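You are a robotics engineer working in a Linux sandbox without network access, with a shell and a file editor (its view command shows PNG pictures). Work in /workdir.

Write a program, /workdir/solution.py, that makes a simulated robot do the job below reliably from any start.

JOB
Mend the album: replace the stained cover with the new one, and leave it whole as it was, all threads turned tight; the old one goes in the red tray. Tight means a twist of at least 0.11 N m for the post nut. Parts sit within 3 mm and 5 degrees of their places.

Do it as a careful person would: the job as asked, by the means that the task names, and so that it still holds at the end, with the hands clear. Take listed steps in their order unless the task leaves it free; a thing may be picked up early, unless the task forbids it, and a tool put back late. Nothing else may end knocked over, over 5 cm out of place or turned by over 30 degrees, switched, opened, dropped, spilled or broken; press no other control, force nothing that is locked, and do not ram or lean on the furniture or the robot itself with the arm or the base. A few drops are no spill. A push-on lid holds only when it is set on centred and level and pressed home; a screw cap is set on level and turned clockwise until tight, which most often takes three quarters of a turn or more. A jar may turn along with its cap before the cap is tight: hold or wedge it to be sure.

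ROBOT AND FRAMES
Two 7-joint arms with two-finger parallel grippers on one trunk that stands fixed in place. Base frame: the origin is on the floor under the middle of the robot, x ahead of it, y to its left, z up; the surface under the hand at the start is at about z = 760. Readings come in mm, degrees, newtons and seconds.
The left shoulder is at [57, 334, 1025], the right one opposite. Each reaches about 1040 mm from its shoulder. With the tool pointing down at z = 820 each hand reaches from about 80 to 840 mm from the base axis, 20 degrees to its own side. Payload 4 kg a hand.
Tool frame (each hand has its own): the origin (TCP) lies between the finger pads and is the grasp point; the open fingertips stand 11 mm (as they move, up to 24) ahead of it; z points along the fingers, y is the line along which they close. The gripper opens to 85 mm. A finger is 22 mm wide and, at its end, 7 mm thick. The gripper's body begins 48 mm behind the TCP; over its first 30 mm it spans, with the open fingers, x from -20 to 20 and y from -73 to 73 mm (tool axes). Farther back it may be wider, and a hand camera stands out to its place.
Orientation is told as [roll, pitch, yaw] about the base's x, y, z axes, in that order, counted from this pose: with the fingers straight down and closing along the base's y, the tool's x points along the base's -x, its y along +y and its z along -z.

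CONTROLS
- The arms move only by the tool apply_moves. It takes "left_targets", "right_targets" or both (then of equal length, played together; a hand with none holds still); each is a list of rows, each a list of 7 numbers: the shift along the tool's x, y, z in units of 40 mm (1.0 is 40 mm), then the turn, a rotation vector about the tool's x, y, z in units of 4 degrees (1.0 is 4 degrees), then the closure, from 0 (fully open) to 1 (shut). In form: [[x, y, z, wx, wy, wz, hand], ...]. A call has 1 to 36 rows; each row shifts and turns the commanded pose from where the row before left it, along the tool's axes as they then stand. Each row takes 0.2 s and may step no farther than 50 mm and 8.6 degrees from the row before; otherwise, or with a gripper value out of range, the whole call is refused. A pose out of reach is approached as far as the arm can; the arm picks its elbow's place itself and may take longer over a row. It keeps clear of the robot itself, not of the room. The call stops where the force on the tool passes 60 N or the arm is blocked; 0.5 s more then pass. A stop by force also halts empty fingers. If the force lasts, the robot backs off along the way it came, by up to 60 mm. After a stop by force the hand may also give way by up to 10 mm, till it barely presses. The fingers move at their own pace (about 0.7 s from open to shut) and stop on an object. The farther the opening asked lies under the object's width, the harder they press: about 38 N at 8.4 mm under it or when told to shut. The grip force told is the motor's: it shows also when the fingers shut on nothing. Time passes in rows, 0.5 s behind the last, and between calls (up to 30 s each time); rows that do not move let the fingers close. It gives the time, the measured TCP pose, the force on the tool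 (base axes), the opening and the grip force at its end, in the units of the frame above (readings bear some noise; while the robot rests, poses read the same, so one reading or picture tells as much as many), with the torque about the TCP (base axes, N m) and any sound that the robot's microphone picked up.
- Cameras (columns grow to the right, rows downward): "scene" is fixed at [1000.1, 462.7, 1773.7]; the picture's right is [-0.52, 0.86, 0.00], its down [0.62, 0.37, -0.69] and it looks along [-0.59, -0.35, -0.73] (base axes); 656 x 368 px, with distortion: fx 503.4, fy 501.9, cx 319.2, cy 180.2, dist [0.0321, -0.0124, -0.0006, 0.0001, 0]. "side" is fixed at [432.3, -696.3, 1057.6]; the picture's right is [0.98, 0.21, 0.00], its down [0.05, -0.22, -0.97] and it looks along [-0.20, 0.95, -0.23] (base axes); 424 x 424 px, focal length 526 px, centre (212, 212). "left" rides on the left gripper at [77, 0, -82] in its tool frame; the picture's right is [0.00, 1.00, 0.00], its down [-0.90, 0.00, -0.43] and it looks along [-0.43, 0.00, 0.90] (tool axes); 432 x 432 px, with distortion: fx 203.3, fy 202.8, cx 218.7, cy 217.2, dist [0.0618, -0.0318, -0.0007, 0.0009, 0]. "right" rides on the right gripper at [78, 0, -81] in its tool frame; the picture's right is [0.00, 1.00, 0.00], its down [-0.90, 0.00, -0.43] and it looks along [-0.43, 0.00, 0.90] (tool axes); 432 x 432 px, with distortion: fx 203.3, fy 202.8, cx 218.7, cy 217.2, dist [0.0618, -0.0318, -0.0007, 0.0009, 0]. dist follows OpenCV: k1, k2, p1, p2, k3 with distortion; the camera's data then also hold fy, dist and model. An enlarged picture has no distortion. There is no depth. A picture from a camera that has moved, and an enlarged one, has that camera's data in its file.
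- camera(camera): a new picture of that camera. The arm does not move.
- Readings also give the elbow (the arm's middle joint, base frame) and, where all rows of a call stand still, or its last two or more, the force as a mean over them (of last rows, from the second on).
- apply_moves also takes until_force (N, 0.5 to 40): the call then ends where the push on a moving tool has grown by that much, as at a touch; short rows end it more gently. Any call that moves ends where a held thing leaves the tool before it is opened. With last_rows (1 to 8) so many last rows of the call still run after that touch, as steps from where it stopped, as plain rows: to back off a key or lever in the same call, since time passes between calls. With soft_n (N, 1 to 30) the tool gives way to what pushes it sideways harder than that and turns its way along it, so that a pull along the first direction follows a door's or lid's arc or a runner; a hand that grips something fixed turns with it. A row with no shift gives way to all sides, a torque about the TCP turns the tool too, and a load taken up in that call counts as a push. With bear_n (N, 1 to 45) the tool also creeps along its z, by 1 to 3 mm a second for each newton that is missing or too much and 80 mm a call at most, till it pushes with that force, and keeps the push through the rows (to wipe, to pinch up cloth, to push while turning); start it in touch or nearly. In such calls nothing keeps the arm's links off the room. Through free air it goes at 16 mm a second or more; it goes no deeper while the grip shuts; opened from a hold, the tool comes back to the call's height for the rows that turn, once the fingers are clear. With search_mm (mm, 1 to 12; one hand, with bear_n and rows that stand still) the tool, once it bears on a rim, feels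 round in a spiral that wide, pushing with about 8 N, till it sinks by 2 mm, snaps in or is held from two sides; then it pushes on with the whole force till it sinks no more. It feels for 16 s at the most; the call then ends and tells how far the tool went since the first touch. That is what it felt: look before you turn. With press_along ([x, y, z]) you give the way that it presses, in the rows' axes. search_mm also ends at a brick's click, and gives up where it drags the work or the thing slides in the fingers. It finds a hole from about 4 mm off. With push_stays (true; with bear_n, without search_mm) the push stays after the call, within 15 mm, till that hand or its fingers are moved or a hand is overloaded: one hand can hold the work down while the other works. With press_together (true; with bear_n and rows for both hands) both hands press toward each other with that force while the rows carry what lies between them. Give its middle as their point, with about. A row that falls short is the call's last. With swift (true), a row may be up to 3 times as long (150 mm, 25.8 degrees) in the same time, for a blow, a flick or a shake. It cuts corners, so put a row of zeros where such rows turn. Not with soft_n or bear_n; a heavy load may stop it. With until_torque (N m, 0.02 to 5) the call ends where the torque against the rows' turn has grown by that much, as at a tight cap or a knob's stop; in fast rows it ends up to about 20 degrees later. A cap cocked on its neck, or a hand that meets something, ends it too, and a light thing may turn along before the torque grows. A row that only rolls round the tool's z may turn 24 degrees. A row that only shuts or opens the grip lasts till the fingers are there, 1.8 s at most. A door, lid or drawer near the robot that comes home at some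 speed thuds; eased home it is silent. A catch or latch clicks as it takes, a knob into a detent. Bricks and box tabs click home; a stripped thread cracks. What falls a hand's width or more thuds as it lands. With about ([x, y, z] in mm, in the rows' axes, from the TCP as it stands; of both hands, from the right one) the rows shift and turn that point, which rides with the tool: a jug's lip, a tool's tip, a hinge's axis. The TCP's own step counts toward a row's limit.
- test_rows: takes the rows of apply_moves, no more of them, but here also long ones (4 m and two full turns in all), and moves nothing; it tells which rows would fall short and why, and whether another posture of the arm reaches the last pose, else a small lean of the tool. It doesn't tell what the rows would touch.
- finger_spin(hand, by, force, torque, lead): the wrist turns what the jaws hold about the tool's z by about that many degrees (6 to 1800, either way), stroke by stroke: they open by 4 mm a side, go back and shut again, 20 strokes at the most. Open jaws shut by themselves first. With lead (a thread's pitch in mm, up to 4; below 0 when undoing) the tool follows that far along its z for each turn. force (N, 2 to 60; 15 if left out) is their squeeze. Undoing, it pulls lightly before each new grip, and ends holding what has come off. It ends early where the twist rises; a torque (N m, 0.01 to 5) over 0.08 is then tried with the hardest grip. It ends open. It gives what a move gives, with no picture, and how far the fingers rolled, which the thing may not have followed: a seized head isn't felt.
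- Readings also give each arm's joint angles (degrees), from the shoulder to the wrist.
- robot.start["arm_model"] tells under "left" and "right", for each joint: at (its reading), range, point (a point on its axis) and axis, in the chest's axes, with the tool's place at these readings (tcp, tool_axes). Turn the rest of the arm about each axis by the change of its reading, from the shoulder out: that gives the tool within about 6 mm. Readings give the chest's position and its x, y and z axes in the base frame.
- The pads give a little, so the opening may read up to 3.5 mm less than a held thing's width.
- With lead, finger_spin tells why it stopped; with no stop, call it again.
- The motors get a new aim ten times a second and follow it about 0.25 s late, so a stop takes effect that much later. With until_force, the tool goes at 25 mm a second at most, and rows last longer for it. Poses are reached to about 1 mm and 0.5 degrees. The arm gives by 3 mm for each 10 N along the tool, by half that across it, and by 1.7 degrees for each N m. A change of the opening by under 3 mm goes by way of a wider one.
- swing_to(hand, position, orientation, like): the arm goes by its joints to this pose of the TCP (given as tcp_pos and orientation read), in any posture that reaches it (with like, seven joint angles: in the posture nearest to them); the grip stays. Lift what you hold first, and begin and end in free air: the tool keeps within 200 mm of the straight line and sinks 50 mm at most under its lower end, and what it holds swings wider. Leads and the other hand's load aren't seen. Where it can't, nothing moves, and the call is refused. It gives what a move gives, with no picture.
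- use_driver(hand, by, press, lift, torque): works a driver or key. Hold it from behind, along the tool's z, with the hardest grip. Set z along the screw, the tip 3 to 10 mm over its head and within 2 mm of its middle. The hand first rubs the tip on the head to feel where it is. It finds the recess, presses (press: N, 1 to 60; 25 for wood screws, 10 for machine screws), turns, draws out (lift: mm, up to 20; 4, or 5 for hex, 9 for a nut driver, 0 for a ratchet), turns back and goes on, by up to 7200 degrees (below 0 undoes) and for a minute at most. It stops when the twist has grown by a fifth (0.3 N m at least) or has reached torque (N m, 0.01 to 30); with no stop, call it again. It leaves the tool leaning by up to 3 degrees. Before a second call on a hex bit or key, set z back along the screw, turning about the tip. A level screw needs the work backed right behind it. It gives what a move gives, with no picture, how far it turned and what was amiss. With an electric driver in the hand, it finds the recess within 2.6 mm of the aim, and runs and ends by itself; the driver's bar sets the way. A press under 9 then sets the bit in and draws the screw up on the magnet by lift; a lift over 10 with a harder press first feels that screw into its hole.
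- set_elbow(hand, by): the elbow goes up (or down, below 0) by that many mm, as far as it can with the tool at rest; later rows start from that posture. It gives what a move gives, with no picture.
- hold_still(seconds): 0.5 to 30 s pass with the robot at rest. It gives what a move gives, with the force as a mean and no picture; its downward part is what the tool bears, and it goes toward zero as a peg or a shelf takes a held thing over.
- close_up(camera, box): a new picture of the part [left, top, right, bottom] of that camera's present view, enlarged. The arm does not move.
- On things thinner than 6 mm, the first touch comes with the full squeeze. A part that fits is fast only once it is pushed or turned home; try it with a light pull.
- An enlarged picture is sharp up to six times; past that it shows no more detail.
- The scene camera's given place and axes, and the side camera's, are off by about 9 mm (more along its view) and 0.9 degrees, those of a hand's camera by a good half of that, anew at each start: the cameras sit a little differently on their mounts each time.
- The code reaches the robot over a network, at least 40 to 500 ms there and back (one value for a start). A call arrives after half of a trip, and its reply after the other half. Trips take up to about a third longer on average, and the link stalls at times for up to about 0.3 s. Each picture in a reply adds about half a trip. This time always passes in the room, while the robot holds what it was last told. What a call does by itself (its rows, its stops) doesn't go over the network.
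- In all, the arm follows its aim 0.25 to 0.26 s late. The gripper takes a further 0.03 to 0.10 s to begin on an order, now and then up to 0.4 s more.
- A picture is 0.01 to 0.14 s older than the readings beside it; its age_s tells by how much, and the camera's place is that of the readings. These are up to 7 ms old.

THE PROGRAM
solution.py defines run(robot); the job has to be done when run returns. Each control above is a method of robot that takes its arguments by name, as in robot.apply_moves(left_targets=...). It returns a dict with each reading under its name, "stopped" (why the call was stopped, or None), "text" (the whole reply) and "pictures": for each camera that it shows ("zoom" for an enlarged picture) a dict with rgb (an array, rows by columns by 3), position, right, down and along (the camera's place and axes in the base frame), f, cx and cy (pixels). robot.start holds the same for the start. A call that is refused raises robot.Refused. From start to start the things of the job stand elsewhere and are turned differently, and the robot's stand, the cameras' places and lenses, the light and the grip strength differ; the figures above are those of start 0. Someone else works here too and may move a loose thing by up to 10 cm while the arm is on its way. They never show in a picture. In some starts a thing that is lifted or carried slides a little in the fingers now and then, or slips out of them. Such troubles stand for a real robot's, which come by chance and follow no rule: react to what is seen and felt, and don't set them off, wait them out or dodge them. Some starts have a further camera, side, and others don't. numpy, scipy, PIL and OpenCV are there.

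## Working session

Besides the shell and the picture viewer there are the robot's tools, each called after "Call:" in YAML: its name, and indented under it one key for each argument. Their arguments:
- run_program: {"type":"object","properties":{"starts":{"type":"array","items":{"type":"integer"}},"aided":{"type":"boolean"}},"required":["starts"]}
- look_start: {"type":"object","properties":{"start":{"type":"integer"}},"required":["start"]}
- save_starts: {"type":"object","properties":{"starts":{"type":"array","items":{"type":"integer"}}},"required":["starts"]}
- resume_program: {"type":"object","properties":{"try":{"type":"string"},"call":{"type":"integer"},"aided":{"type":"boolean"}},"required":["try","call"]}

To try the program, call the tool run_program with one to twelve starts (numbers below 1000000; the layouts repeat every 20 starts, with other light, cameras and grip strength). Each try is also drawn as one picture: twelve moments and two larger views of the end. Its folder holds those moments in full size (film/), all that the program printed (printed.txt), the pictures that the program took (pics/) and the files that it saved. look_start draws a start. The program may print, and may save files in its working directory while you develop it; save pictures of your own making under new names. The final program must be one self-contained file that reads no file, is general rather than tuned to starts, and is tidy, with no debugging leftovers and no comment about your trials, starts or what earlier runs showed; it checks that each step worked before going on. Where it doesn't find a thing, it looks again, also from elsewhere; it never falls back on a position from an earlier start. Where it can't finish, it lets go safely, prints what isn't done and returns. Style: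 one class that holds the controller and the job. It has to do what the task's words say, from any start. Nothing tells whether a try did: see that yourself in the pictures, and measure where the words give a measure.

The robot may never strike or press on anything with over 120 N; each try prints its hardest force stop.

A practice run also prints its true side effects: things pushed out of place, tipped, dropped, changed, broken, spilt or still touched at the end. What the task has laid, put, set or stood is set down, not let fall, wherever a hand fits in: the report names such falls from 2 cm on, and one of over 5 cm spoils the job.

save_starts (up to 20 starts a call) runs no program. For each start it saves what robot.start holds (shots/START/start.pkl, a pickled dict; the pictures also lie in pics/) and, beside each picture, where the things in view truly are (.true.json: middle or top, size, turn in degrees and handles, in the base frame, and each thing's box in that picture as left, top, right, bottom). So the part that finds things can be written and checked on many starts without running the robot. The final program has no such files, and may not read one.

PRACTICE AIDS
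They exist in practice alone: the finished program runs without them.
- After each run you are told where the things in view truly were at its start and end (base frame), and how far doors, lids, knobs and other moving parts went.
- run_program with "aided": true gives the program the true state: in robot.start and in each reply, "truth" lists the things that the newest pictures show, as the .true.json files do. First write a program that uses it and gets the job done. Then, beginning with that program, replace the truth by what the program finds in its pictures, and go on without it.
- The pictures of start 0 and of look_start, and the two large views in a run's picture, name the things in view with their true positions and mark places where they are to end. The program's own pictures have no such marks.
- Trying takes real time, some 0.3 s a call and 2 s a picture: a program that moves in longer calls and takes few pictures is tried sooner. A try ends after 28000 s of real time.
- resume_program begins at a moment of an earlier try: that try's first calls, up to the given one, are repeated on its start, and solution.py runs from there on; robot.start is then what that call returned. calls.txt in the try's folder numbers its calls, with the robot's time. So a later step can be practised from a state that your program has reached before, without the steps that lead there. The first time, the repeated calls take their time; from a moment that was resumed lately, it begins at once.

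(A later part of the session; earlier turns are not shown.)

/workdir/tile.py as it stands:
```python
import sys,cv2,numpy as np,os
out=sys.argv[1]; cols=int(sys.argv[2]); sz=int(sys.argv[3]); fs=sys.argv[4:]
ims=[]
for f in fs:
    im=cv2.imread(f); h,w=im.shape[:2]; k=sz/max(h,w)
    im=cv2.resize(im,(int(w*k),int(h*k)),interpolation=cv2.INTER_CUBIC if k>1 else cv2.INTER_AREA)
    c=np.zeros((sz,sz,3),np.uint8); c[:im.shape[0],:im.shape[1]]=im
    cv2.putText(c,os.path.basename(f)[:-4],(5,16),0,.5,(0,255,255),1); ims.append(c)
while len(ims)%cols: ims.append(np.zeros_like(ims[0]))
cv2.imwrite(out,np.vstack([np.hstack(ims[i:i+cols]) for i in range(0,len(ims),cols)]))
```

Call:
resume_program:
  try: "004_start0"
  call: 48
  aided: true

```text
start 0: the program ran to its end; ended at 133 s after 27 calls; force stops 0; side effects: album nut is still touched; picture: runs/006_start0/film.png
truly, at the start (base frame, mm): album middle [430.0, 85.0, 784.0], turned -113.0 degrees; new cover middle [362.0, 274.0, 777.0], turned -99.0 degrees; spine strip middle [447.0, 125.0, 796.0], turned -113.0 degrees; post nut middle [409.0, 141.0, 805.0], turned -113.0 degrees; post nut middle [486.0, 108.0, 805.0], turned -113.0 degrees; stained cover middle [430.0, 85.0, 787.0], turned -113.0 degrees; red tray top [377.0, -120.0, 764.0], turned -90.0 degrees; blank board middle [615.0, -30.0, 761.0], turned 2.0 degrees; red tray middle [377.0, -120.0, 771.0], turned -90.0 degrees; blank board middle [620.0, 70.0, 761.0], turned -3.0 degrees; pencil middle [745.0, 0.0, 764.0], turned 82.0 degrees; cover board middle [615.0, 220.0, 761.0], turned -87.0 degrees; thread roll middle [802.0, -177.0, 783.0], turned -78.0 degrees; eraser middle [730.0, 160.0, 766.0], turned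 -70.0 degrees; bone folder middle [725.0, 288.0, 763.0], turned -82.0 degrees; ruler middle [795.0, 100.0, 761.0], turned -88.0 degrees
truly, at the end (base frame, mm): album middle [432.0, 79.0, 784.0], turned -105.0 degrees; new cover middle [362.0, 274.0, 777.0], turned -99.0 degrees; spine strip middle [444.0, 120.0, 796.0], turned -105.0 degrees; post nut middle [403.0, 131.0, 805.0], turned -105.0 degrees; post nut middle [485.0, 107.0, 833.0], turned 49.0 degrees; stained cover middle [432.0, 79.0, 787.0], turned -105.0 degrees; red tray top [377.0, -120.0, 764.0], turned -90.0 degrees; blank board middle [620.0, 70.0, 761.0], turned -3.0 degrees; cover board middle [615.0, 220.0, 761.0], turned -87.0 degrees; blank board middle [615.0, -30.0, 761.0], turned 2.0 degrees; eraser middle [730.0, 160.0, 766.0], turned -70.0 degrees; red tray middle [377.0, -120.0, 771.0], turned -90.0 degrees; pencil middle [745.0, 0.0, 764.0], turned 82.0 degrees; bone folder middle [725.0, 288.0, 763.0], turned -82.0 degrees; ruler middle [795.0, 100.0, 761.0], turned -88.0 degrees; red thread middle [618.0, -551.0, 763.0]
grip 108.7 [486.3, 107.9, 833.9] [0.2, -0.3, -49.9] F [-0.9, -0.8, 0.8] T [-0.03, 0.02, 0.01] op 22.1 13.4 j7 149.1  
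  truth [('post nut', [487.0, 108.0, 811.0], 106.0, 0)]
turn 111.6 [486.0, 108.3, 833.3] [-0.1, -0.1, -4.9] F [-0.7, 0.4, 0.0] T [0.01, -0.01, 0.01] op 20.8 11.2 j7 119.1  
  truth [('post nut', [488.0, 108.0, 811.0], 140.0, 0)]
turn 113.5 [485.8, 108.3, 834.5] [-0.5, -0.3, 40.1] F [0.1, 0.5, -0.9] T [-0.03, 0.02, 0.04] op 20.8 11.5 j7 96.2  
  truth [('post nut', [487.0, 109.0, 813.0], -175.0, 1)]
turn 115.5 [486.0, 108.3, 834.8] [-0.4, -0.1, 85.0] F [0.1, -0.8, -0.2] T [0.01, 0.01, 0.06] op 20.8 11.2 j7 75.5  
  truth [('post nut', [486.0, 110.0, 813.0], -131.0, 1)]
turn 117.5 [485.9, 107.6, 836.8] [-0.1, 0.5, 129.9] F [0.7, -1.0, 2.6] T [0.01, -0.02, -0.01] op 20.8 11.1 j7 54.3  
  truth [('post nut', [485.0, 109.0, 814.0], -86.0, 0)]
turn 119.6 [485.4, 108.5, 836.4] [-0.2, 0.2, 174.8] F [-0.7, 2.3, 1.2] T [0.04, -0.02, 0.02] op 20.8 11.2 j7 26.7  
  truth [('post nut', [484.0, 109.0, 814.0], -41.0, 0)]
turn 121.8 [485.7, 108.3, 836.7] [0.3, 0.4, -139.8] F [0.1, 1.6, 2.7] T [0.05, 0.0, 0.03] op 20.8 11.3 j7 -13.9  
  truth [('post nut', [485.0, 107.0, 814.0], 5.0, 0)]
turn 124.1 [485.6, 107.4, 836.8] [0.1, -0.1, -94.8] F [0.3, -0.3, 3.4] T [0.04, -0.01, -0.01] op 20.8 11.6 j7 -56.7  
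  truth [('post nut', [485.0, 106.0, 815.0], 50.0, 1)]
lift 126.7 [486.1, 108.8, 836.8] [0.1, -0.1, -95.0] F [0.0, -0.4, -0.2] T [0.0, 0.02, 0.01] op 20.8 11.0 j7 -56.3  
  truth [('post nut', [486.0, 107.0, 815.0], 49.0, 1)]
lift 128.6 [486.1, 108.7, 837.7] [0.1, -0.1, -95.0] F [0.0, 0.4, -0.5] T [-0.01, -0.01, -0.02] op 20.8 11.5 j7 -56.3  
  truth [('post nut', [486.0, 107.0, 815.0], 49.0, 1)]
lift 130.5 [484.9, 108.7, 839.6] [0.1, -0.1, -95.0] F [0.5, 0.1, 0.3] T [0.0, -0.01, -0.02] op 20.8 11.3 j7 -56.4  
  truth [('post nut', [485.0, 107.0, 817.0], 49.0, 1)]
lift 132.3 [485.4, 109.0, 854.8] [0.1, -0.1, -95.0] F [-0.2, 0.1, -0.7] T [-0.01, 0.01, 0.01] op 20.8 11.1 j7 -57.0  
  truth [('post nut', [485.0, 107.0, 833.0], 49.0, 1)]
```

```bash
cd /workdir; ls runs; cut -c1-160 runs/006*/printed.txt;  python3 tile.py t.png 5 380 runs/006*/pics/*zoom.png
```

```text
002_start0
003_start0
004_start0
005_start0
005_start1
005_start2
006_start0
grip 108.7 [486.3, 107.9, 833.9] [0.2, -0.3, -49.9] F [-0.9, -0.8, 0.8] T [-0.03, 0.02, 0.01] op 22.1 13.4 j7 149.1  
  truth [('post nut', [487.0, 108.0, 811.0], 106.0, 0)]
turn 111.6 [486.0, 108.3, 833.3] [-0.1, -0.1, -4.9] F [-0.7, 0.4, 0.0] T [0.01, -0.01, 0.01] op 20.8 11.2 j7 119.1  
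  truth [('post nut', [488.0, 108.0, 811.0], 140.0, 0)]
turn 113.5 [485.8, 108.3, 834.5] [-0.5, -0.3, 40.1] F [0.1, 0.5, -0.9] T [-0.03, 0.02, 0.04] op 20.8 11.5 j7 96.2  
  truth [('post nut', [487.0, 109.0, 813.0], -175.0, 1)]
turn 115.5 [486.0, 108.3, 834.8] [-0.4, -0.1, 85.0] F [0.1, -0.8, -0.2] T [0.01, 0.01, 0.06] op 20.8 11.2 j7 75.5  
  truth [('post nut', [486.0, 110.0, 813.0], -131.0, 1)]
turn 117.5 [485.9, 107.6, 836.8] [-0.1, 0.5, 129.9] F [0.7, -1.0, 2.6] T [0.01, -0.02, -0.01] op 20.8 11.1 j7 54.3  
  truth [('post nut', [485.0, 109.0, 814.0], -86.0, 0)]
turn 119.6 [485.4, 108.5, 836.4] [-0.2, 0.2, 174.8] F [-0.7, 2.3, 1.2] T [0.04, -0.02, 0.02] op 20.8 11.2 j7 26.7  
  truth [('post nut', [484.0, 109.0, 814.0], -41.0, 0)]
turn 121.8 [485.7, 108.3, 836.7] [0.3, 0.4, -139.8] F [0.1, 1.6, 2.7] T [0.05, 0.0, 0.03] op 20.8 11.3 j7 -13.9  
  truth [('post nut', [485.0, 107.0, 814.0], 5.0, 0)]
turn 124.1 [485.6, 107.4, 836.8] [0.1, -0.1, -94.8] F [0.3, -0.3, 3.4] T [0.04, -0.01, -0.01] op 20.8 11.6 j7 -56.7  
  truth [('post nut', [485.0, 106.0, 815.0], 50.0, 1)]
lift 126.7 [486.1, 108.8, 836.8] [0.1, -0.1, -95.0] F [0.0, -0.4, -0.2] T [0.0, 0.02, 0.01] op 20.8 11.0 j7 -56.3  
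  truth [('post nut', [486.0, 107.0, 815.0], 49.0, 1)]
lift 128.6 [486.1, 108.7, 837.7] [0.1, -0.1, -95.0] F [0.0, 0.4, -0.5] T [-0.01, -0.01, -0.02] op 20.8 11.5 j7 -56.3  
  truth [('post nut', [486.0, 107.0, 815.0], 49.0, 1)]
lift 130.5 [484.9, 108.7, 839.6] [0.1, -0.1, -95.0] F [0.5, 0.1, 0.3] T [0.0, -0.01, -0.02] op 20.8 11.3 j7 -56.4  
  truth [('post nut', [485.0, 107.0, 817.0], 49.0, 1)]
lift 132.3 [485.4, 109.0, 854.8] [0.1, -0.1, -95.0] F [-0.2, 0.1, -0.7] T [-0.01, 0.01, 0.01] op 20.8 11.1 j7 -57.0  
  truth [('post nut', [485.0, 107.0, 833.0], 49.0, 1)]
```

View /workdir/t.png

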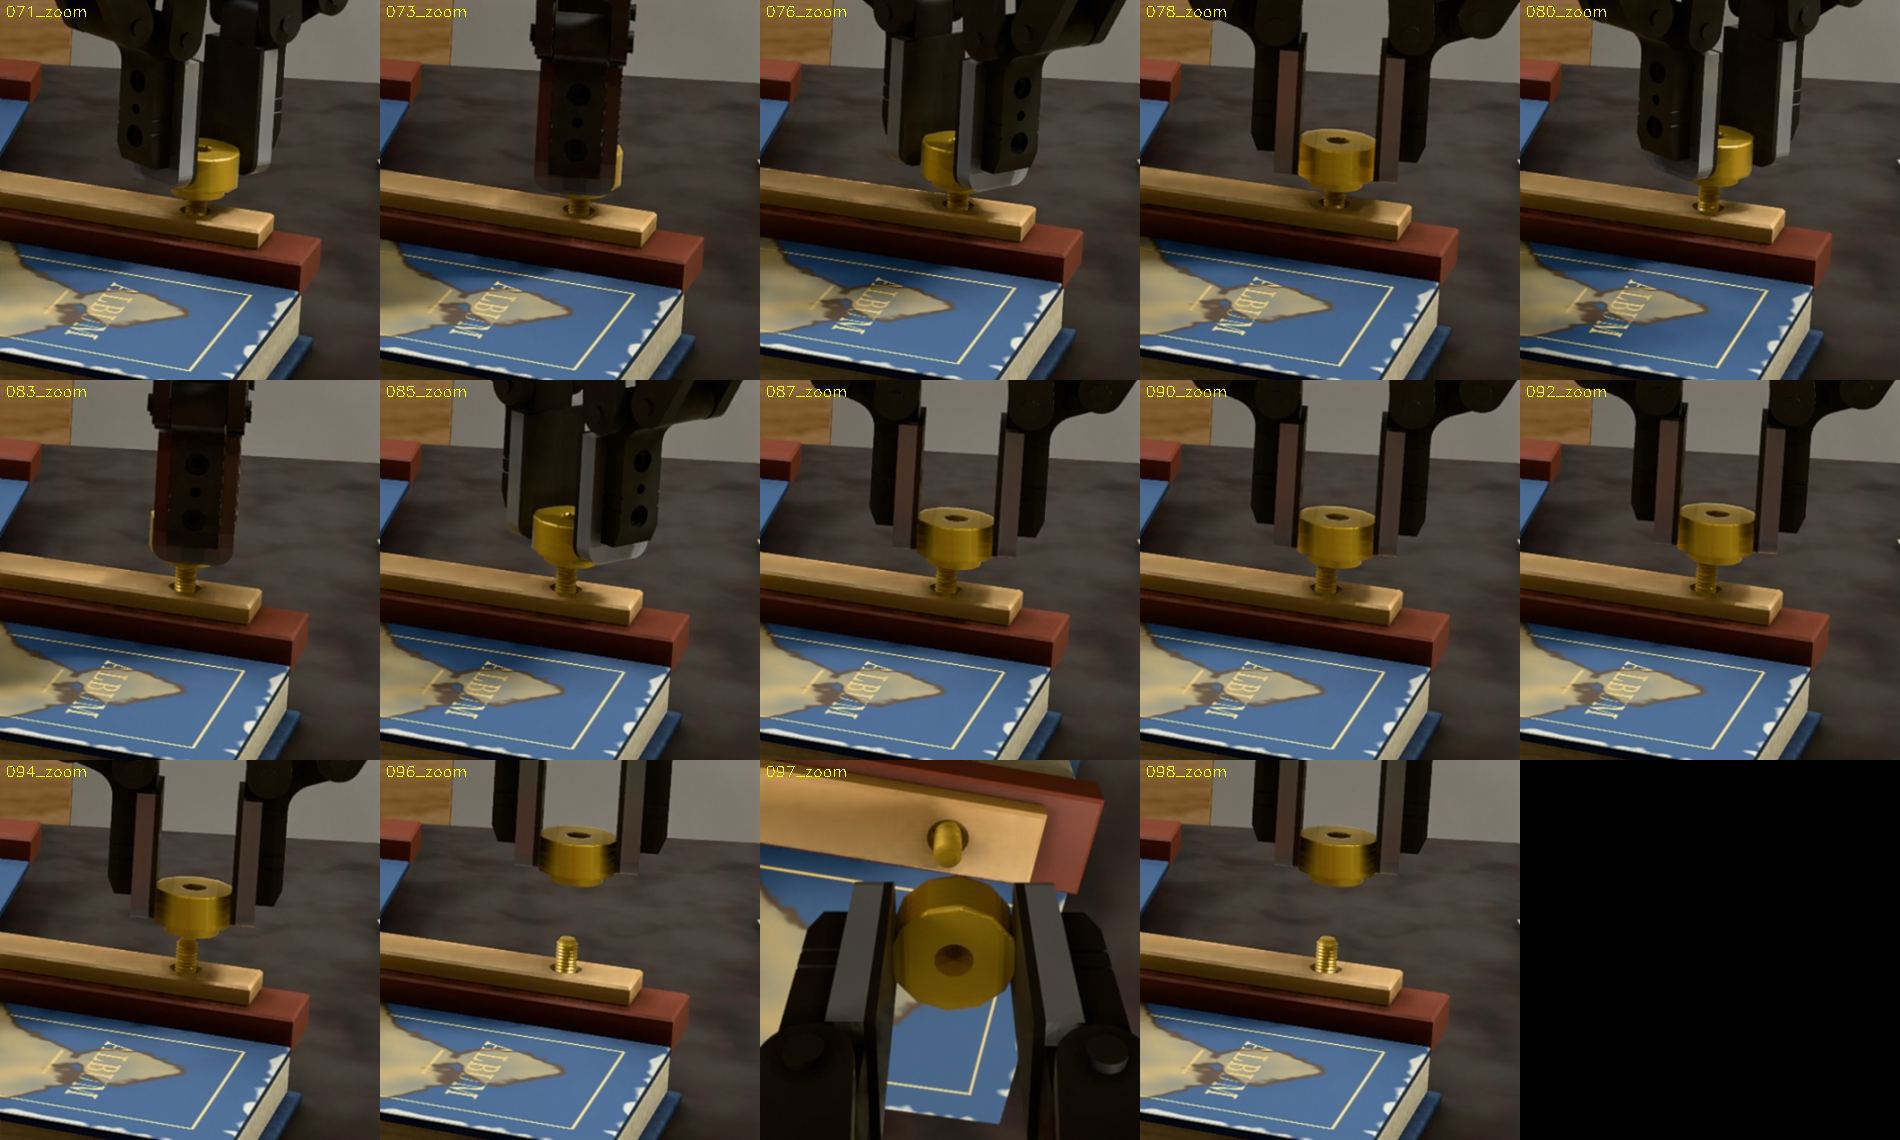

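```bash
cd /workdir
cat > mech.py <<'E'
import numpy as np, cv2, pickle
from scipy.spatial.transform import Rotation as Rot
DOWN=np.diag([-1.,1,-1])
def down(yaw): return Rot.from_euler('z',yaw,degrees=True).as_matrix()@DOWN
def closure(mm): return float(np.clip(np.interp(mm,[0,21.1,30.1,34.4,43.2,85],[1,.75,.65,.6,.5,0]),0,1))
class M:
    def __init__(s,robot):
        s.r=robot; s.last=robot.start; s.h='left'
        s.p,s.R=s.meas(); s.g=closure(s.last['left_opening']) if s.last['left_gripper_force']<3 else 1.; s.n=1
        s.yaw=s.last['left_orientation'][2]
        if s.last['left_joint angles'][6]<60 and s.yaw<60: s.yaw+=360
    def meas(s):
        return np.array(s.last['left_tcp_pos'],float),Rot.from_euler('xyz',s.last['left_orientation'],degrees=True).as_matrix()@DOWN
    def rows_to(s,p=None,yaw=None,step=45,rate=24):
        p=s.p if p is None else np.array(p,float); yaw=s.yaw if yaw is None else yaw
        d=p-s.p; dy=yaw-s.yaw
        fix=Rot.from_matrix(s.R.T@down(s.yaw)).as_rotvec()
        rows=[]
        if np.linalg.norm(fix)>1e-3:
            rows.append([0,0,0,*(np.degrees(fix)/4),s.g]); s.R=down(s.yaw)
        pure=np.linalg.norm(d[:2])<1e-6 and abs(d[2])<2
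        n=int(max(1,np.ceil(np.linalg.norm(d)/step),np.ceil(abs(dy)/(rate if pure else min(rate,8)))))
        for i in range(n):
            rows.append([*(s.R.T@d/n/40),0,0,-dy/n/4,s.g]); s.yaw+=dy/n; s.R=down(s.yaw)
        s.p=p
        return rows
    def grip_row(s,g): s.g=g; return [[0,0,0,0,0,0,g]]
    def wait(s,n): return [[0,0,0,0,0,0,s.g]]*n
    def play(s,rows,free=True,**kw):
        for i in range(0,len(rows),36):
            s.last=s.r.apply_moves(left_targets=[[float(x) for x in r] for r in rows[i:i+36]],**kw)
        s.after(free,'bear_n' in kw); return s.last
    def after(s,free,reset=False):
        p,R=s.meas()
        if s.last['stopped'] or reset or 'out of reach' in s.last['text']:
            s.p=p; y=s.last['left_orientation'][2]; s.yaw+=(y-s.yaw+180)%360-180; s.R=R; s.n=1
        elif free:
            s.n+=1; s.p=s.p+(p-s.p)*max(1/s.n,.2)
    def go(s,p=None,yaw=None,g=None,step=45,free=True,**kw):
        if g is not None: s.g=g
        return s.play(s.rows_to(p,yaw,step),free,**kw)
    def settle(s,p,tol=.45):
        p=np.array(p,float)
        s.play(s.rows_to(p)+s.wait(1))
        for i in range(4):
            e=p-s.meas()[0]
            if np.linalg.norm(e[:2])<tol and abs(e[2])<.9: break
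            s.play(s.rows_to(s.p+.7*e)+s.wait(1))
    def spin(s,**kw):
        s.last=s.r.finger_spin(hand='left',**kw); s.after(False,True); s.g=closure(s.last['left_opening'])
    def show(s,tag):
        o=s.last;h='left'
        extra=[l[:150] for l in o['text'].split('\n') if not l.startswith(('t:','left_','right_','chest','left joints','right joints'))]
        print(tag,o['t'],o[h+'_tcp_pos'],o[h+'_orientation'],'F',o[h+'_contact_force'],'T',o[h+'_torque'][2],'op',o[h+'_opening'],o[h+'_gripper_force'],'j7',o[h+'_joint angles'][6],o.get("left joints allow a turn about the tool's z of",''),extra or '')
    def look(s,tag,box=None,names=()):
        o=s.r.camera(camera='left') if box is None else s.r.close_up(camera='left',box=box)
        pic=o['pictures']['left' if box is None else 'zoom']
        s.T=[t for t in o.get('truth',[]) if 'centre' in t]
        pickle.dump(dict(pic=pic,tcp=s.meas(),truth=s.T,opening=s.last['left_opening']),open(f'v_{tag}.pkl','wb')); cv2.imwrite(f'v_{tag}.png',pic['rgb'][:,:,::-1])
        if names: print('  truth',tag,[(t['name'],t['centre'],t['yaw'],t['tilt']) for t in s.T if t['name'] in names])
    def get(s,name,near=None):
        c=[t for t in s.T if t['name']==name]
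        if near is not None: c.sort(key=lambda t:np.linalg.norm(np.array(t['centre'][:2])-near[:2]))
        return np.array(c[0]['centre']),c[0]['yaw']
BOX=[90,60,350,320]; NB=[180,220,260,300]
def fwd(yaw,d,side=0):
    a=np.radians(yaw); return np.array([d*np.cos(a)-side*np.sin(a),d*np.sin(a)+side*np.cos(a),0])
def at(c,z): return np.array([c[0],c[1],z],float)
E
cat mech.py > solution.py; cat >> solution.py <<'E'
def run(robot):
    m=M(robot); m.T=[t for t in robot.start['truth'] if 'centre' in t]
    p=np.array(robot.start['right_tcp_pos']); d=(np.array([400,-400,1080])-p)/8/40
    robot.apply_moves(right_targets=[[-d[0],d[1],-d[2],0,0,0,0]]*8)
    A,ya=m.get('album'); N,yn=m.get('new cover'); Tr,_=m.get('red tray')
    m.go([A[0]+30,A[1],1080],0); m.look('over'); 
    for k,(yaw,z) in enumerate([(0,900),(90,870),(180,900),(90,960)]):
        m.go(at(N,z)+fwd(yaw,20),yaw); m.play(m.wait(1)); m.look(f'cal{k}',[60,20,380,340]); m.show('cal')
    m.go(at(A,900),0)
    parks=[np.array([Tr[0]+128,Tr[1]+60,0]),np.array([Tr[0]+128,Tr[1]+10,0])]
    for k,sg in enumerate((1,-1)):
        m.go(at(A,880)+fwd(ya+90,30,43),ya+90,g=closure(36)); m.play(m.wait(1)); m.look(f'alb{k}',BOX,['album','post nut'])
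        A,ya=m.get('album'); n,_=m.get('post nut',A+fwd(ya+90,sg*42,43))
        m.go(at(n,850),-20); m.settle(at(n,825)); m.show('at nut'); m.look(f'nut{k}',NB)
        for i in range(7):
            m.play(m.grip_row(.82)+m.rows_to(m.p+[0,0,.75],250),False); m.show(' turn')
            if k==0 and i==1:
                for j in range(3):
                    m.play(m.rows_to(m.p+[0,0,2.01])+m.wait(5),False); m.show('  pull')
                m.look('pull',BOX,['album','post nut'])
                m.play(m.rows_to(m.p-[0,0,6.03]),False)
            m.play(m.grip_row(closure(31))+m.rows_to(None,-20)+m.rows_to(at(n,825+.75*(i+1))))
        m.look(f'nutb{k}',NB,['album','post nut'])
        m.play(m.grip_row(.82)+m.rows_to(m.p+[0,0,1.5],370)+m.wait(3),False); m.show(' last')
        m.play(m.rows_to(m.p+[0,0,6])+m.wait(5),False); m.show('  pull'); m.look(f'nutoff{k}',NB,['album','post nut'])
        m.go(at(m.p,840)); m.go(at(parks[k],830),360); m.go(at(parks[k],792))
        m.go(at(parks[k],778),step=2,until_force=2.5); m.show('down')
        m.play(m.grip_row(closure(34))+m.rows_to(at(parks[k],860))); m.go(None,0); m.look(f'parked{k}',BOX,['post nut'])
    m.go(at(A,880)+fwd(ya+90,30,43),ya+90,g=closure(32)); m.play(m.wait(1)); m.look('nonuts',BOX,['album','spine strip'])
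    S,ys=m.get('spine strip')
    m.go(at(S,840),ys+90); m.settle(at(S,818)); m.play(m.grip_row(closure(12))+m.wait(1),False); m.show('strip'); m.look('stripgrip',BOX)
    m.play(m.rows_to(at(S,838),step=4)+m.wait(4),False); m.show('lift'); m.look('striplift',BOX,['album','spine strip'])
    P=np.array([Tr[0],Tr[1]-110,0])
    m.go(at(P,838),0); m.go(at(P,792)); m.go(at(P,778),step=2,until_force=2.5); m.show('down')
    m.play(m.grip_row(closure(30))+m.rows_to(at(P,870)+[30,0,0])); m.look('strippark',BOX,['spine strip'])
    m.go(at(A,880)+fwd(ya+90,30,43),ya+90,g=closure(36)); m.play(m.wait(1)); m.look('nostrip',BOX,['album','stained cover'])
    C,yc=m.get('stained cover'); G=C+fwd(yc+90,0,43)
    m.go(at(G,840),yc+90); m.settle(at(G,810.5)); m.play(m.grip_row(1.)+m.wait(1),False); m.show('cover'); m.look('oldgrip',BOX)
    m.play(m.rows_to(at(G,842),step=4)+m.wait(4),False); m.show('lift'); m.look('oldlift',BOX,['album','stained cover'])
    G=Tr+[0,43,0]
    m.go(at(G,842),0); m.look('oldtray',None);m.go(at(G,800)); m.go(at(G,785),step=2,until_force=2.5); m.show('down')
    m.play(m.grip_row(closure(30))+m.rows_to(at(G,900))); m.look('intray',None,['stained cover','red tray'])
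    m.go(at(A,880)+fwd(ya+90,30,43),ya+90,g=closure(36)); m.play(m.wait(1)); m.look('bare',BOX,['album'])
    m.go(at(A,880)+fwd(ya+90,30,3),ya+90); m.play(m.wait(1)); m.look('bare2',BOX,['album'])
E
```

```text
(no output)
```

Call:
run_program:
  starts: [0]
  aided: true

```text
start 0: the program ran to its end; ended at 271 s after 124 calls; force stops 0; side effects: none; picture: runs/007_start0/film.png
truly, at the start (base frame, mm): album middle [430.0, 85.0, 784.0], turned -113.0 degrees; new cover middle [362.0, 274.0, 777.0], turned -99.0 degrees; spine strip middle [447.0, 125.0, 796.0], turned -113.0 degrees; post nut middle [409.0, 141.0, 805.0], turned -113.0 degrees; post nut middle [486.0, 108.0, 805.0], turned -113.0 degrees; stained cover middle [430.0, 85.0, 787.0], turned -113.0 degrees; red tray top [377.0, -120.0, 764.0], turned -90.0 degrees; blank board middle [615.0, -30.0, 761.0], turned 2.0 degrees; red tray middle [377.0, -120.0, 771.0], turned -90.0 degrees; blank board middle [620.0, 70.0, 761.0], turned -3.0 degrees; pencil middle [745.0, 0.0, 764.0], turned 82.0 degrees; cover board middle [615.0, 220.0, 761.0], turned -87.0 degrees; thread roll middle [802.0, -177.0, 783.0], turned -78.0 degrees; eraser middle [730.0, 160.0, 766.0], turned -70.0 degrees; bone folder middle [725.0, 288.0, 763.0], turned -82.0 degrees; ruler middle [795.0, 100.0, 761.0], turned -88.0 degrees
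truly, at the end (base frame, mm): album middle [437.0, 82.0, 784.0], turned -103.0 degrees; new cover middle [362.0, 274.0, 777.0], turned -99.0 degrees; spine strip middle [377.0, -230.0, 763.0], turned -90.0 degrees; post nut middle [435.0, -80.0, 770.0], turned -106.0 degrees; post nut middle [491.0, -60.0, 766.0], turned -4.0 degrees; stained cover middle [378.0, -119.0, 777.0], turned -90.0 degrees; red tray top [377.0, -120.0, 764.0], turned -90.0 degrees; blank board middle [620.0, 70.0, 761.0], turned -3.0 degrees; blank board middle [615.0, -30.0, 761.0], turned 2.0 degrees; red tray middle [377.0, -120.0, 771.0], turned -90.0 degrees; cover board middle [615.0, 220.0, 761.0], turned -87.0 degrees; eraser middle [730.0, 160.0, 766.0], turned -70.0 degrees; pencil middle [745.0, 0.0, 764.0], turned 82.0 degrees; ruler middle [795.0, 100.0, 761.0], turned -88.0 degrees; bone folder middle [725.0, 288.0, 763.0], turned -82.0 degrees; red thread middle [618.0, -551.0, 763.0]
82.0, 784.0], -103.0, 0), ('post nut', [406.0, 133.0, 811.0], -21.0, 0), ('post nut', [491.0, -60.0, 766.0], -4.0, 0)]
 last 208.4 [405.0, 133.5, 833.4] [-0.2, 0.0, 9.9] F [0.1, 0.3, -0.4] T 0.03 op 20.9 22.2 j7 -154.5 [360.0, -20.0] 
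  pull 210.2 [404.6, 134.2, 840.2] [-0.2, 0.0, 9.9] F [0.3, 0.4, -0.7] T 0.02 op 20.9 22.5 j7 -154.9 [360.0, -20.0] 
  truth nutoff1 [('album', [437.0, 82.0, 784.0], -103.0, 0), ('post nut', [405.0, 134.0, 819.0], 9.0, 0), ('post nut', [491.0, -60.0, 766.0], -4.0, 0)]
down 220.9 [472.2, -53.3, 816.6] [-0.2, 0.2, -0.2] F [0.9, -0.2, -0.2] T 0.0 op 20.9 22.2 j7 -175.3 [350.0, 0.0] 
  truth parked1 [('post nut', [434.0, -79.0, 770.0], -106.0, 180), ('post nut', [491.0, -60.0, 766.0], -4.0, 0)]
  truth nonuts [('album', [437.0, 82.0, 784.0], -103.0, 0), ('spine strip', [446.0, 124.0, 796.0], -103.0, 0)]
strip 239.5 [445.3, 124.4, 817.9] [0.1, -0.3, -13.3] F [0.1, -0.1, -0.4] T -0.03 op 18.0 21.8 j7 113.3 [70.0, -360.0] 
lift 242.0 [445.7, 123.7, 838.5] [0.1, -0.3, -13.3] F [0.5, 0.7, -0.5] T -0.02 op 18.0 22.6 j7 114.9 [70.0, -360.0] 
  truth striplift [('album', [437.0, 82.0, 784.0], -103.0, 0), ('spine strip', [447.0, 124.0, 816.0], -103.0, 0)]
down 247.5 [376.1, -230.4, 784.9] [-0.2, -0.3, -0.3] F [0.1, -0.6, 0.4] T -0.01 op 18.0 22.0 j7 92.9 [80.0, -310.0] ["stopped in row 7 (left hand): the force on the tool changed by as much as was asked; the commanded pose now lies on the row's line, as far along as th"]
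  truth strippark [('spine strip', [377.0, -230.0, 763.0], -90.0, 0)]
  truth nostrip [('album', [437.0, 82.0, 784.0], -103.0, 0), ('stained cover', [437.0, 82.0, 787.0], -103.0, 0)]
cover 255.6 [446.6, 124.1, 810.9] [0.1, 0.1, -13.2] F [-0.5, 0.4, -0.4] T 0.03 op 25.2 38.0 j7 113.8 [70.0, -360.0] 
lift 258.7 [447.2, 124.0, 841.7] [0.1, 0.2, -13.2] F [-0.3, -0.6, -0.7] T -0.01 op 25.2 38.0 j7 115.9 [70.0, -360.0] 
  truth oldlift [('album', [437.0, 82.0, 784.0], -103.0, 0), ('stained cover', [437.0, 83.0, 818.0], -103.0, 0)]
down 263.1 [377.1, -76.8, 802.0] [-0.1, -0.2, -0.2] F [-0.3, -0.3, 0.9] T -0.01 op 25.2 37.9 j7 86.2 [100.0, -350.0] ["stopped in row 2 (left hand): the force on the tool changed by as much as was asked; the commanded pose now lies on the row's line, as far along as th"]
  truth intray [('stained cover', [378.0, -119.0, 777.0], -90.0, 6), ('red tray', [377.0, -120.0, 771.0], -90.0, 0)]
  truth bare [('album', [437.0, 82.0, 784.0], -103.0, 0)]
  truth bare2 [('album', [437.0, 82.0, 784.0], -103.0, 0)]
```

```bash
cd /workdir; ls runs/007*; head -n 32 runs/007*/printed.txt | cut -c1-190
```

```text
calls.txt
film
film.png
pics
printed.txt
solution.py
v_alb0.pkl
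v_alb0.png
v_alb1.pkl
v_alb1.png
v_bare.pkl
v_bare.png
v_bare2.pkl
v_bare2.png
v_cal0.pkl
v_cal0.png
v_cal1.pkl
v_cal1.png
v_cal2.pkl
v_cal2.png
v_cal3.pkl
v_cal3.png
v_intray.pkl
v_intray.png
v_nonuts.pkl
v_nonuts.png
v_nostrip.pkl
v_nostrip.png
v_nut0.pkl
v_nut0.png
v_nut1.pkl
v_nut1.png
v_nutb0.pkl
v_nutb0.png
v_nutb1.pkl
v_nutb1.png
v_nutoff0.pkl
v_nutoff0.png
v_nutoff1.pkl
v_nutoff1.png
v_oldgrip.pkl
v_oldgrip.png
v_oldlift.pkl
v_oldlift.png
v_oldtray.pkl
v_oldtray.png
v_over.pkl
v_over.png
v_parked0.pkl
v_parked0.png
v_parked1.pkl
v_parked1.png
v_pull.pkl
v_pull.png
v_stripgrip.pkl
v_stripgrip.png
v_striplift.pkl
v_striplift.png
v_strippark.pkl
v_strippark.png
cal 9.0 [382.3, 272.2, 899.4] [0.0, -0.1, 0.0] F [0.2, -0.5, -0.4] T 0.0 op 85.1 0.1 j7 135.0 [90.0, -360.0] 
cal 12.8 [362.2, 293.1, 869.8] [0.0, 0.1, 90.0] F [-0.1, -0.1, -0.5] T 0.04 op 85.1 0.1 j7 63.3 [180.0, -350.0] 
cal 16.7 [342.1, 272.9, 899.7] [0.2, 0.2, 179.9] F [-0.2, 0.0, 0.8] T -0.02 op 85.1 0.1 j7 -16.3 [280.0, -170.0] 
cal 20.6 [362.0, 294.3, 959.8] [-0.2, 0.1, 90.0] F [0.5, -0.7, 0.2] T -0.02 op 85.1 0.0 j7 78.8 [100.0, -260.0] 
  truth alb0 [('album', [430.0, 85.0, 784.0], -113.0, 0), ('post nut', [409.0, 141.0, 805.0], -113.0, 0), ('post nut', [486.0, 108.0, 805.0], -113.0, 0)]
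at nut 27.7 [486.1, 108.0, 824.6] [0.0, 0.0, -20.2] F [-0.2, 0.3, 0.2] T 0.02 op 35.5 0.2 j7 138.0 [50.0, -360.0] 
 turn 33.5 [486.0, 108.5, 826.0] [0.2, 0.0, -109.8] F [0.7, 0.8, -0.3] T -0.02 op 22.1 22.6 j7 -54.9 [320.0, -130.0] 
 turn 44.2 [485.6, 108.8, 827.4] [0.0, -0.1, -109.9] F [-0.3, -1.0, 0.5] T 0.03 op 21.3 20.0 j7 -52.2 [320.0, -130.0] 
  pull 46.0 [485.9, 108.9, 828.2] [0.2, 0.1, -109.9] F [-0.4, -0.6, -3.0] T 0.02 op 21.3 19.7 j7 -52.3 [320.0, -130.0] 
  pull 47.7 [485.9, 109.1, 830.4] [0.1, 0.1, -109.9] F [-0.1, 0.3, -3.1] T -0.03 op 20.7 19.8 j7 -52.4 [320.0, -130.0] 
  pull 49.5 [485.9, 109.2, 832.4] [0.2, 0.1, -109.9] F [-0.8, 0.6, -3.4] T 0.02 op 20.7 20.3 j7 -52.6 [320.0, -130.0] 
  truth pull [('album', [432.0, 85.0, 787.0], -112.0, 2), ('post nut', [408.0, 140.0, 809.0], -112.0, 2), ('post nut', [486.0, 109.0, 812.0], 69.0, 2)]
 turn 61.2 [485.9, 109.3, 827.9] [0.1, -0.3, -110.0] F [-0.7, -0.6, -0.1] T 0.01 op 22.0 22.0 j7 -54.4 [320.0, -130.0] 
 turn 71.1 [485.4, 107.9, 829.3] [0.0, -0.2, -109.9] F [0.4, 0.6, -2.3] T 0.0 op 21.1 19.6 j7 -51.1 [320.0, -130.0] 
 turn 80.3 [485.3, 107.5, 830.3] [0.0, -0.3, -109.7] F [0.5, -0.5, -0.7] T 0.0 op 22.1 22.6 j7 -51.4 [320.0, -130.0] 
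 turn 90.3 [486.3, 108.2, 831.3] [0.0, -0.1, -110.1] F [-0.8, -0.5, 0.8] T -0.01 op 20.9 21.9 j7 -51.9 [320.0, -130.0] 
 turn 101.0 [485.7, 108.6, 832.3] [0.1, -0.4, -110.1] F [-0.3, -0.8, 0.4] T 0.02 op 22.1 22.6 j7 -54.4 [320.0, -130.0] 
  truth nutb0 [('album', [432.0, 81.0, 784.0], -109.0, 0), ('post nut', [406.0, 135.0, 805.0], -109.0, 0), ('post nut', [486.0, 108.0, 811.0], -22.0, 0)]
 last 113.5 [486.1, 106.7, 835.3] [-0.2, -0.1, 10.3] F [0.2, -0.5, 3.5] T 0.02 op 21.3 22.5 j7 -162.2 [360.0, -10.0] 
  pull 115.3 [486.1, 108.1, 839.9] [0.0, 0.0, 10.1] F [0.3, 0.0, -0.8] T -0.02 op 21.3 22.2 j7 -162.2 [360.0, -10.0] 
  truth nutoff0 [('album', [432.0, 80.0, 784.0], -108.0, 0), ('post nut', [405.0, 134.0, 805.0], -108.0, 0), ('post nut', [486.0, 108.0, 819.0], 8.0, 0)]
down 125.2 [491.0, -59.9, 787.3] [0.5, 0.0, -2.7] F [-1.1, 0.6, 0.1] T 0.02 op 21.3 22.3 j7 -175.3 [350.0, 0.0] ["stopped in row 26 (left hand): the force on the tool changed by as much as w
  truth parked0 [('post nut', [405.0, 134.0, 805.0], -108.0, 0), ('post nut', [491.0, -60.0, 766.0], -4.0, 0)]
  truth alb1 [('album', [432.0, 80.0, 784.0], -108.0, 0), ('post nut', [405.0, 134.0, 805.0], -108.0, 0), ('post nut', [491.0, -60.0, 766.0], -4.0, 0)]
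at nut 138.3 [405.3, 133.9, 825.8] [-0.1, 0.2, -20.1] F [0.4, 0.9, 0.4] T 0.01 op 35.4 0.1 j7 112.0 [70.0, -360.0] 
 turn 143.2 [406.6, 134.0, 826.1] [0.2, -0.3, -109.9] F [0.7, -0.4, 0.5] T 0.03 op 22.1 22.5 j7 -45.9 [340.0, -140.0] 
 turn 152.1 [405.5, 133.4, 826.5] [0.2, -0.3, -110.1] F [0.2, 0.7, -1.4] T 0.01 op 20.8 19.5 j7 -46.1 [340.0, -140.0] 
 turn 161.1 [405.7, 133.4, 828.0] [0.2, -0.3, -109.9] F [-0.3, 0.2, -0.9] T -0.01 op 22.2 22.4 j7 -46.4 [340.0, -140.0] 
 turn 170.0 [405.3, 133.3, 829.1] [0.0, -0.2, -109.6] F [-0.6, 0.5, -1.5] T -0.02 op 20.9 21.8 j7 -48.3 [340.0, -140.0] 
 turn 179.0 [405.8, 133.6, 830.4] [0.2, -0.2, -109.7] F [0.4, 0.0, -2.2] T -0.04 op 22.1 22.7 j7 -45.4 [340.0, -140.0] 
 turn 187.9 [404.7, 133.4, 831.0] [0.2, -0.3, -110.0] F [-0.5, 0.6, -2.2] T -0.04 op 20.9 19.8 j7 -44.2 [340.0, -140.0] 
 turn 196.8 [405.7, 133.5, 832.0] [0.1, -0.3, -109.8] F [0.1, 0.2, -1.0] T 0.01 op 22.2 22.1 j7 -47.3 [340.0, -140.0] 
```

```bash
cd /workdir/runs/007_start0; python3 ../../tile.py ../../t.png 5 390 v_over.png v_cal0.png v_cal1.png v_cal2.png v_alb0.png v_nut0.png v_nutb0.png v_nutoff0.png v_parked0.png v_alb1.png v_nonuts.png v_stripgrip.png v_striplift.png v_strippark.png v_nostrip.png v_oldlift.png v_oldtray.png v_intray.png v_bare.png v_bare2.png; grep -c . calls.txt
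```

```text
124
```

View /workdir/t.png

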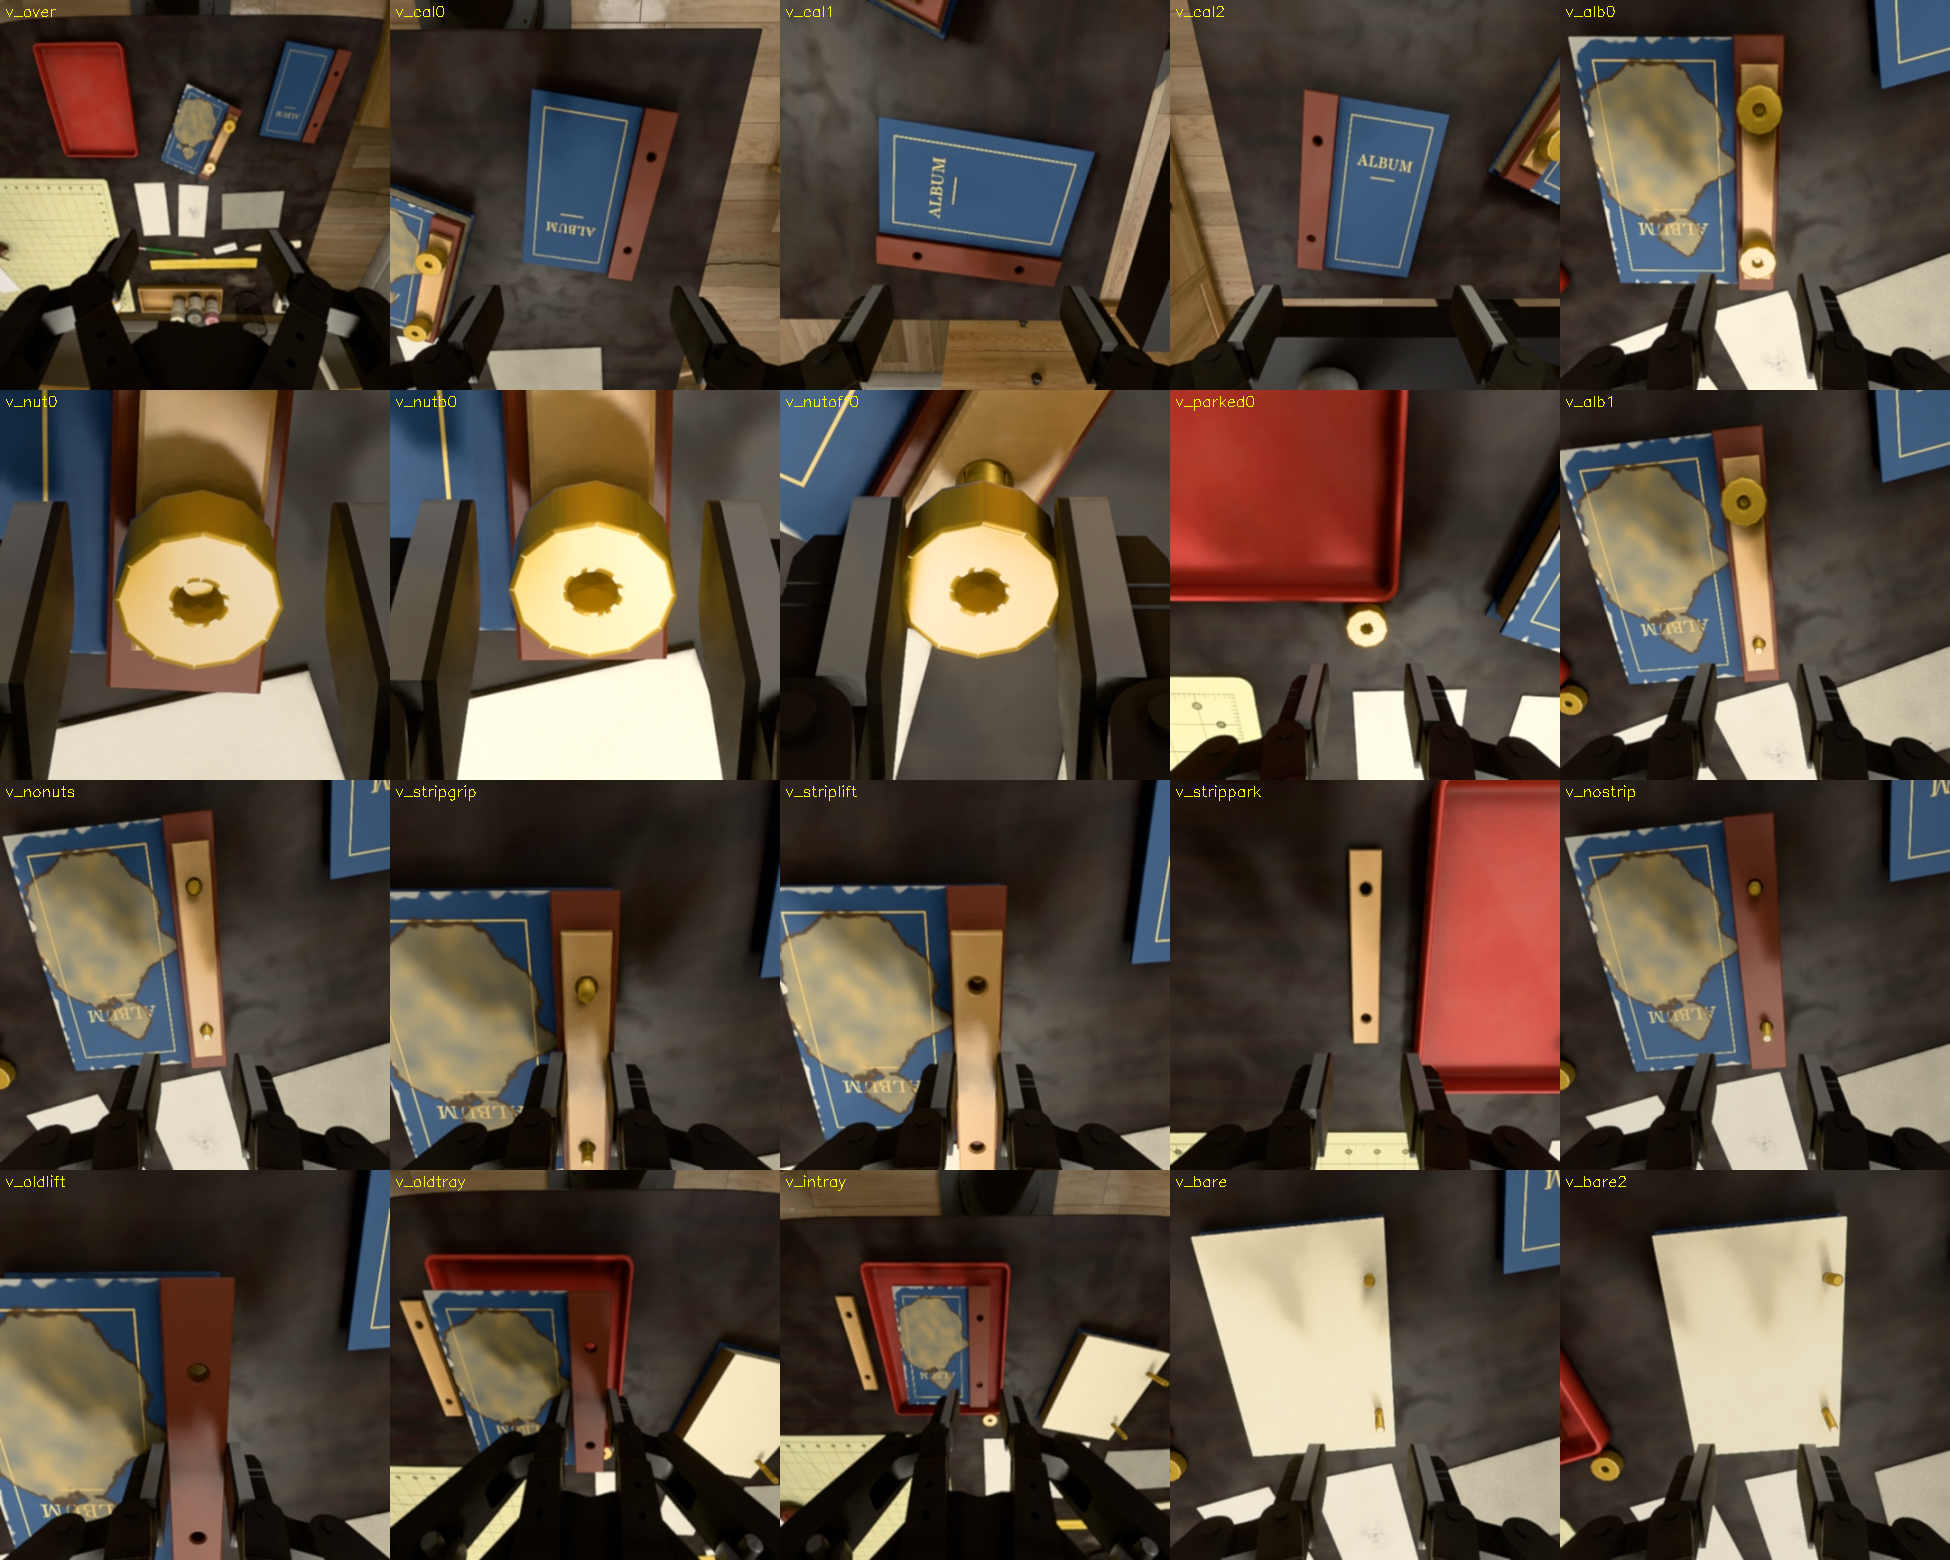

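```bash
cd /workdir
cat mech.py > solution.py; cat >> solution.py <<'E'
def run(robot):
    m=M(robot); m.T=[t for t in robot.start['truth'] if 'centre' in t]
    p=np.array(robot.start['right_tcp_pos']); d=(np.array([400,-400,1080])-p)/8/40
    robot.apply_moves(right_targets=[[-d[0],d[1],-d[2],0,0,0,0]]*8)
    seen={}
    def watch(tag):
        for t in m.T:
            if t['name'] in('album','new cover','red tray','cover rest'):
                c=(t['centre'],t['yaw'],t['tilt'])
                if t['name'] in seen and seen[t['name']]!=c and not (tag.startswith('c_') and t['name']=='new cover'): print('MOVED',tag,m.last['t'],t['name'],seen[t['name']],c)
                seen[t['name']]=c
    watch('start')
    A,ya=m.get('album'); N,yn=m.get('new cover'); Tr,_=m.get('red tray')
    m.go([A[0]+30,A[1],1080],0); m.look('over'); watch('over')
    for k,(yaw,z) in enumerate([(0,900),(90,870),(180,900)]):
        m.go(at(N,z)+fwd(yaw,20),yaw); m.play(m.wait(1)); m.look(f'cal{k}',[60,20,380,340]); watch(f'cal{k}')
    m.go(at(A,880)+fwd(ya+90,35,43),ya+90,g=closure(36)); m.play(m.wait(1)); m.look('alb',BOX); watch('alb')
    m.look('albz',[180,80,260,160]); 
    for i in range(2):
        N,yn=np.array(seen['new cover'][0]),seen['new cover'][1]; G=N+fwd(yn+90,0,43)
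        m.go(at(G,850),yn+90); m.look('above',BOX); watch('above')
        if np.linalg.norm(N-seen['new cover'][0])<1: break
    m.settle(at(G,N[2]+23.5)); m.look('pre',BOX); watch('pre')
    m.play(m.grip_row(1.)+m.wait(1),False)
    out=[]
    for k,q in enumerate([at(G,835),at(G,835)+[30,40,0],at(G,835)+[-30,0,0],at(G,835)+[30,40,0],at(G,835)]):
        m.go(q,step=15); m.look(f'c_{k}',BOX); watch(f'c_{k}')
        t=[t for t in m.T if t['name']=='new cover']
        p,R=m.meas()
        out.append((np.round(R.T@(np.array(t[0]['centre'])-p)).astype(int).tolist(),t[0]['tilt'],round(t[0]['yaw']+90-m.yaw),m.last['left_opening']) if t else None)
        if m.last['stopped']: m.show('STOP')
    print(out)
    m.go(at(G,N[2]+28)); m.go(at(G,N[2]+15),step=2,until_force=2.5); m.play(m.grip_row(closure(34))+m.rows_to(at(G,860)))
E
```

```text
(no output)
```

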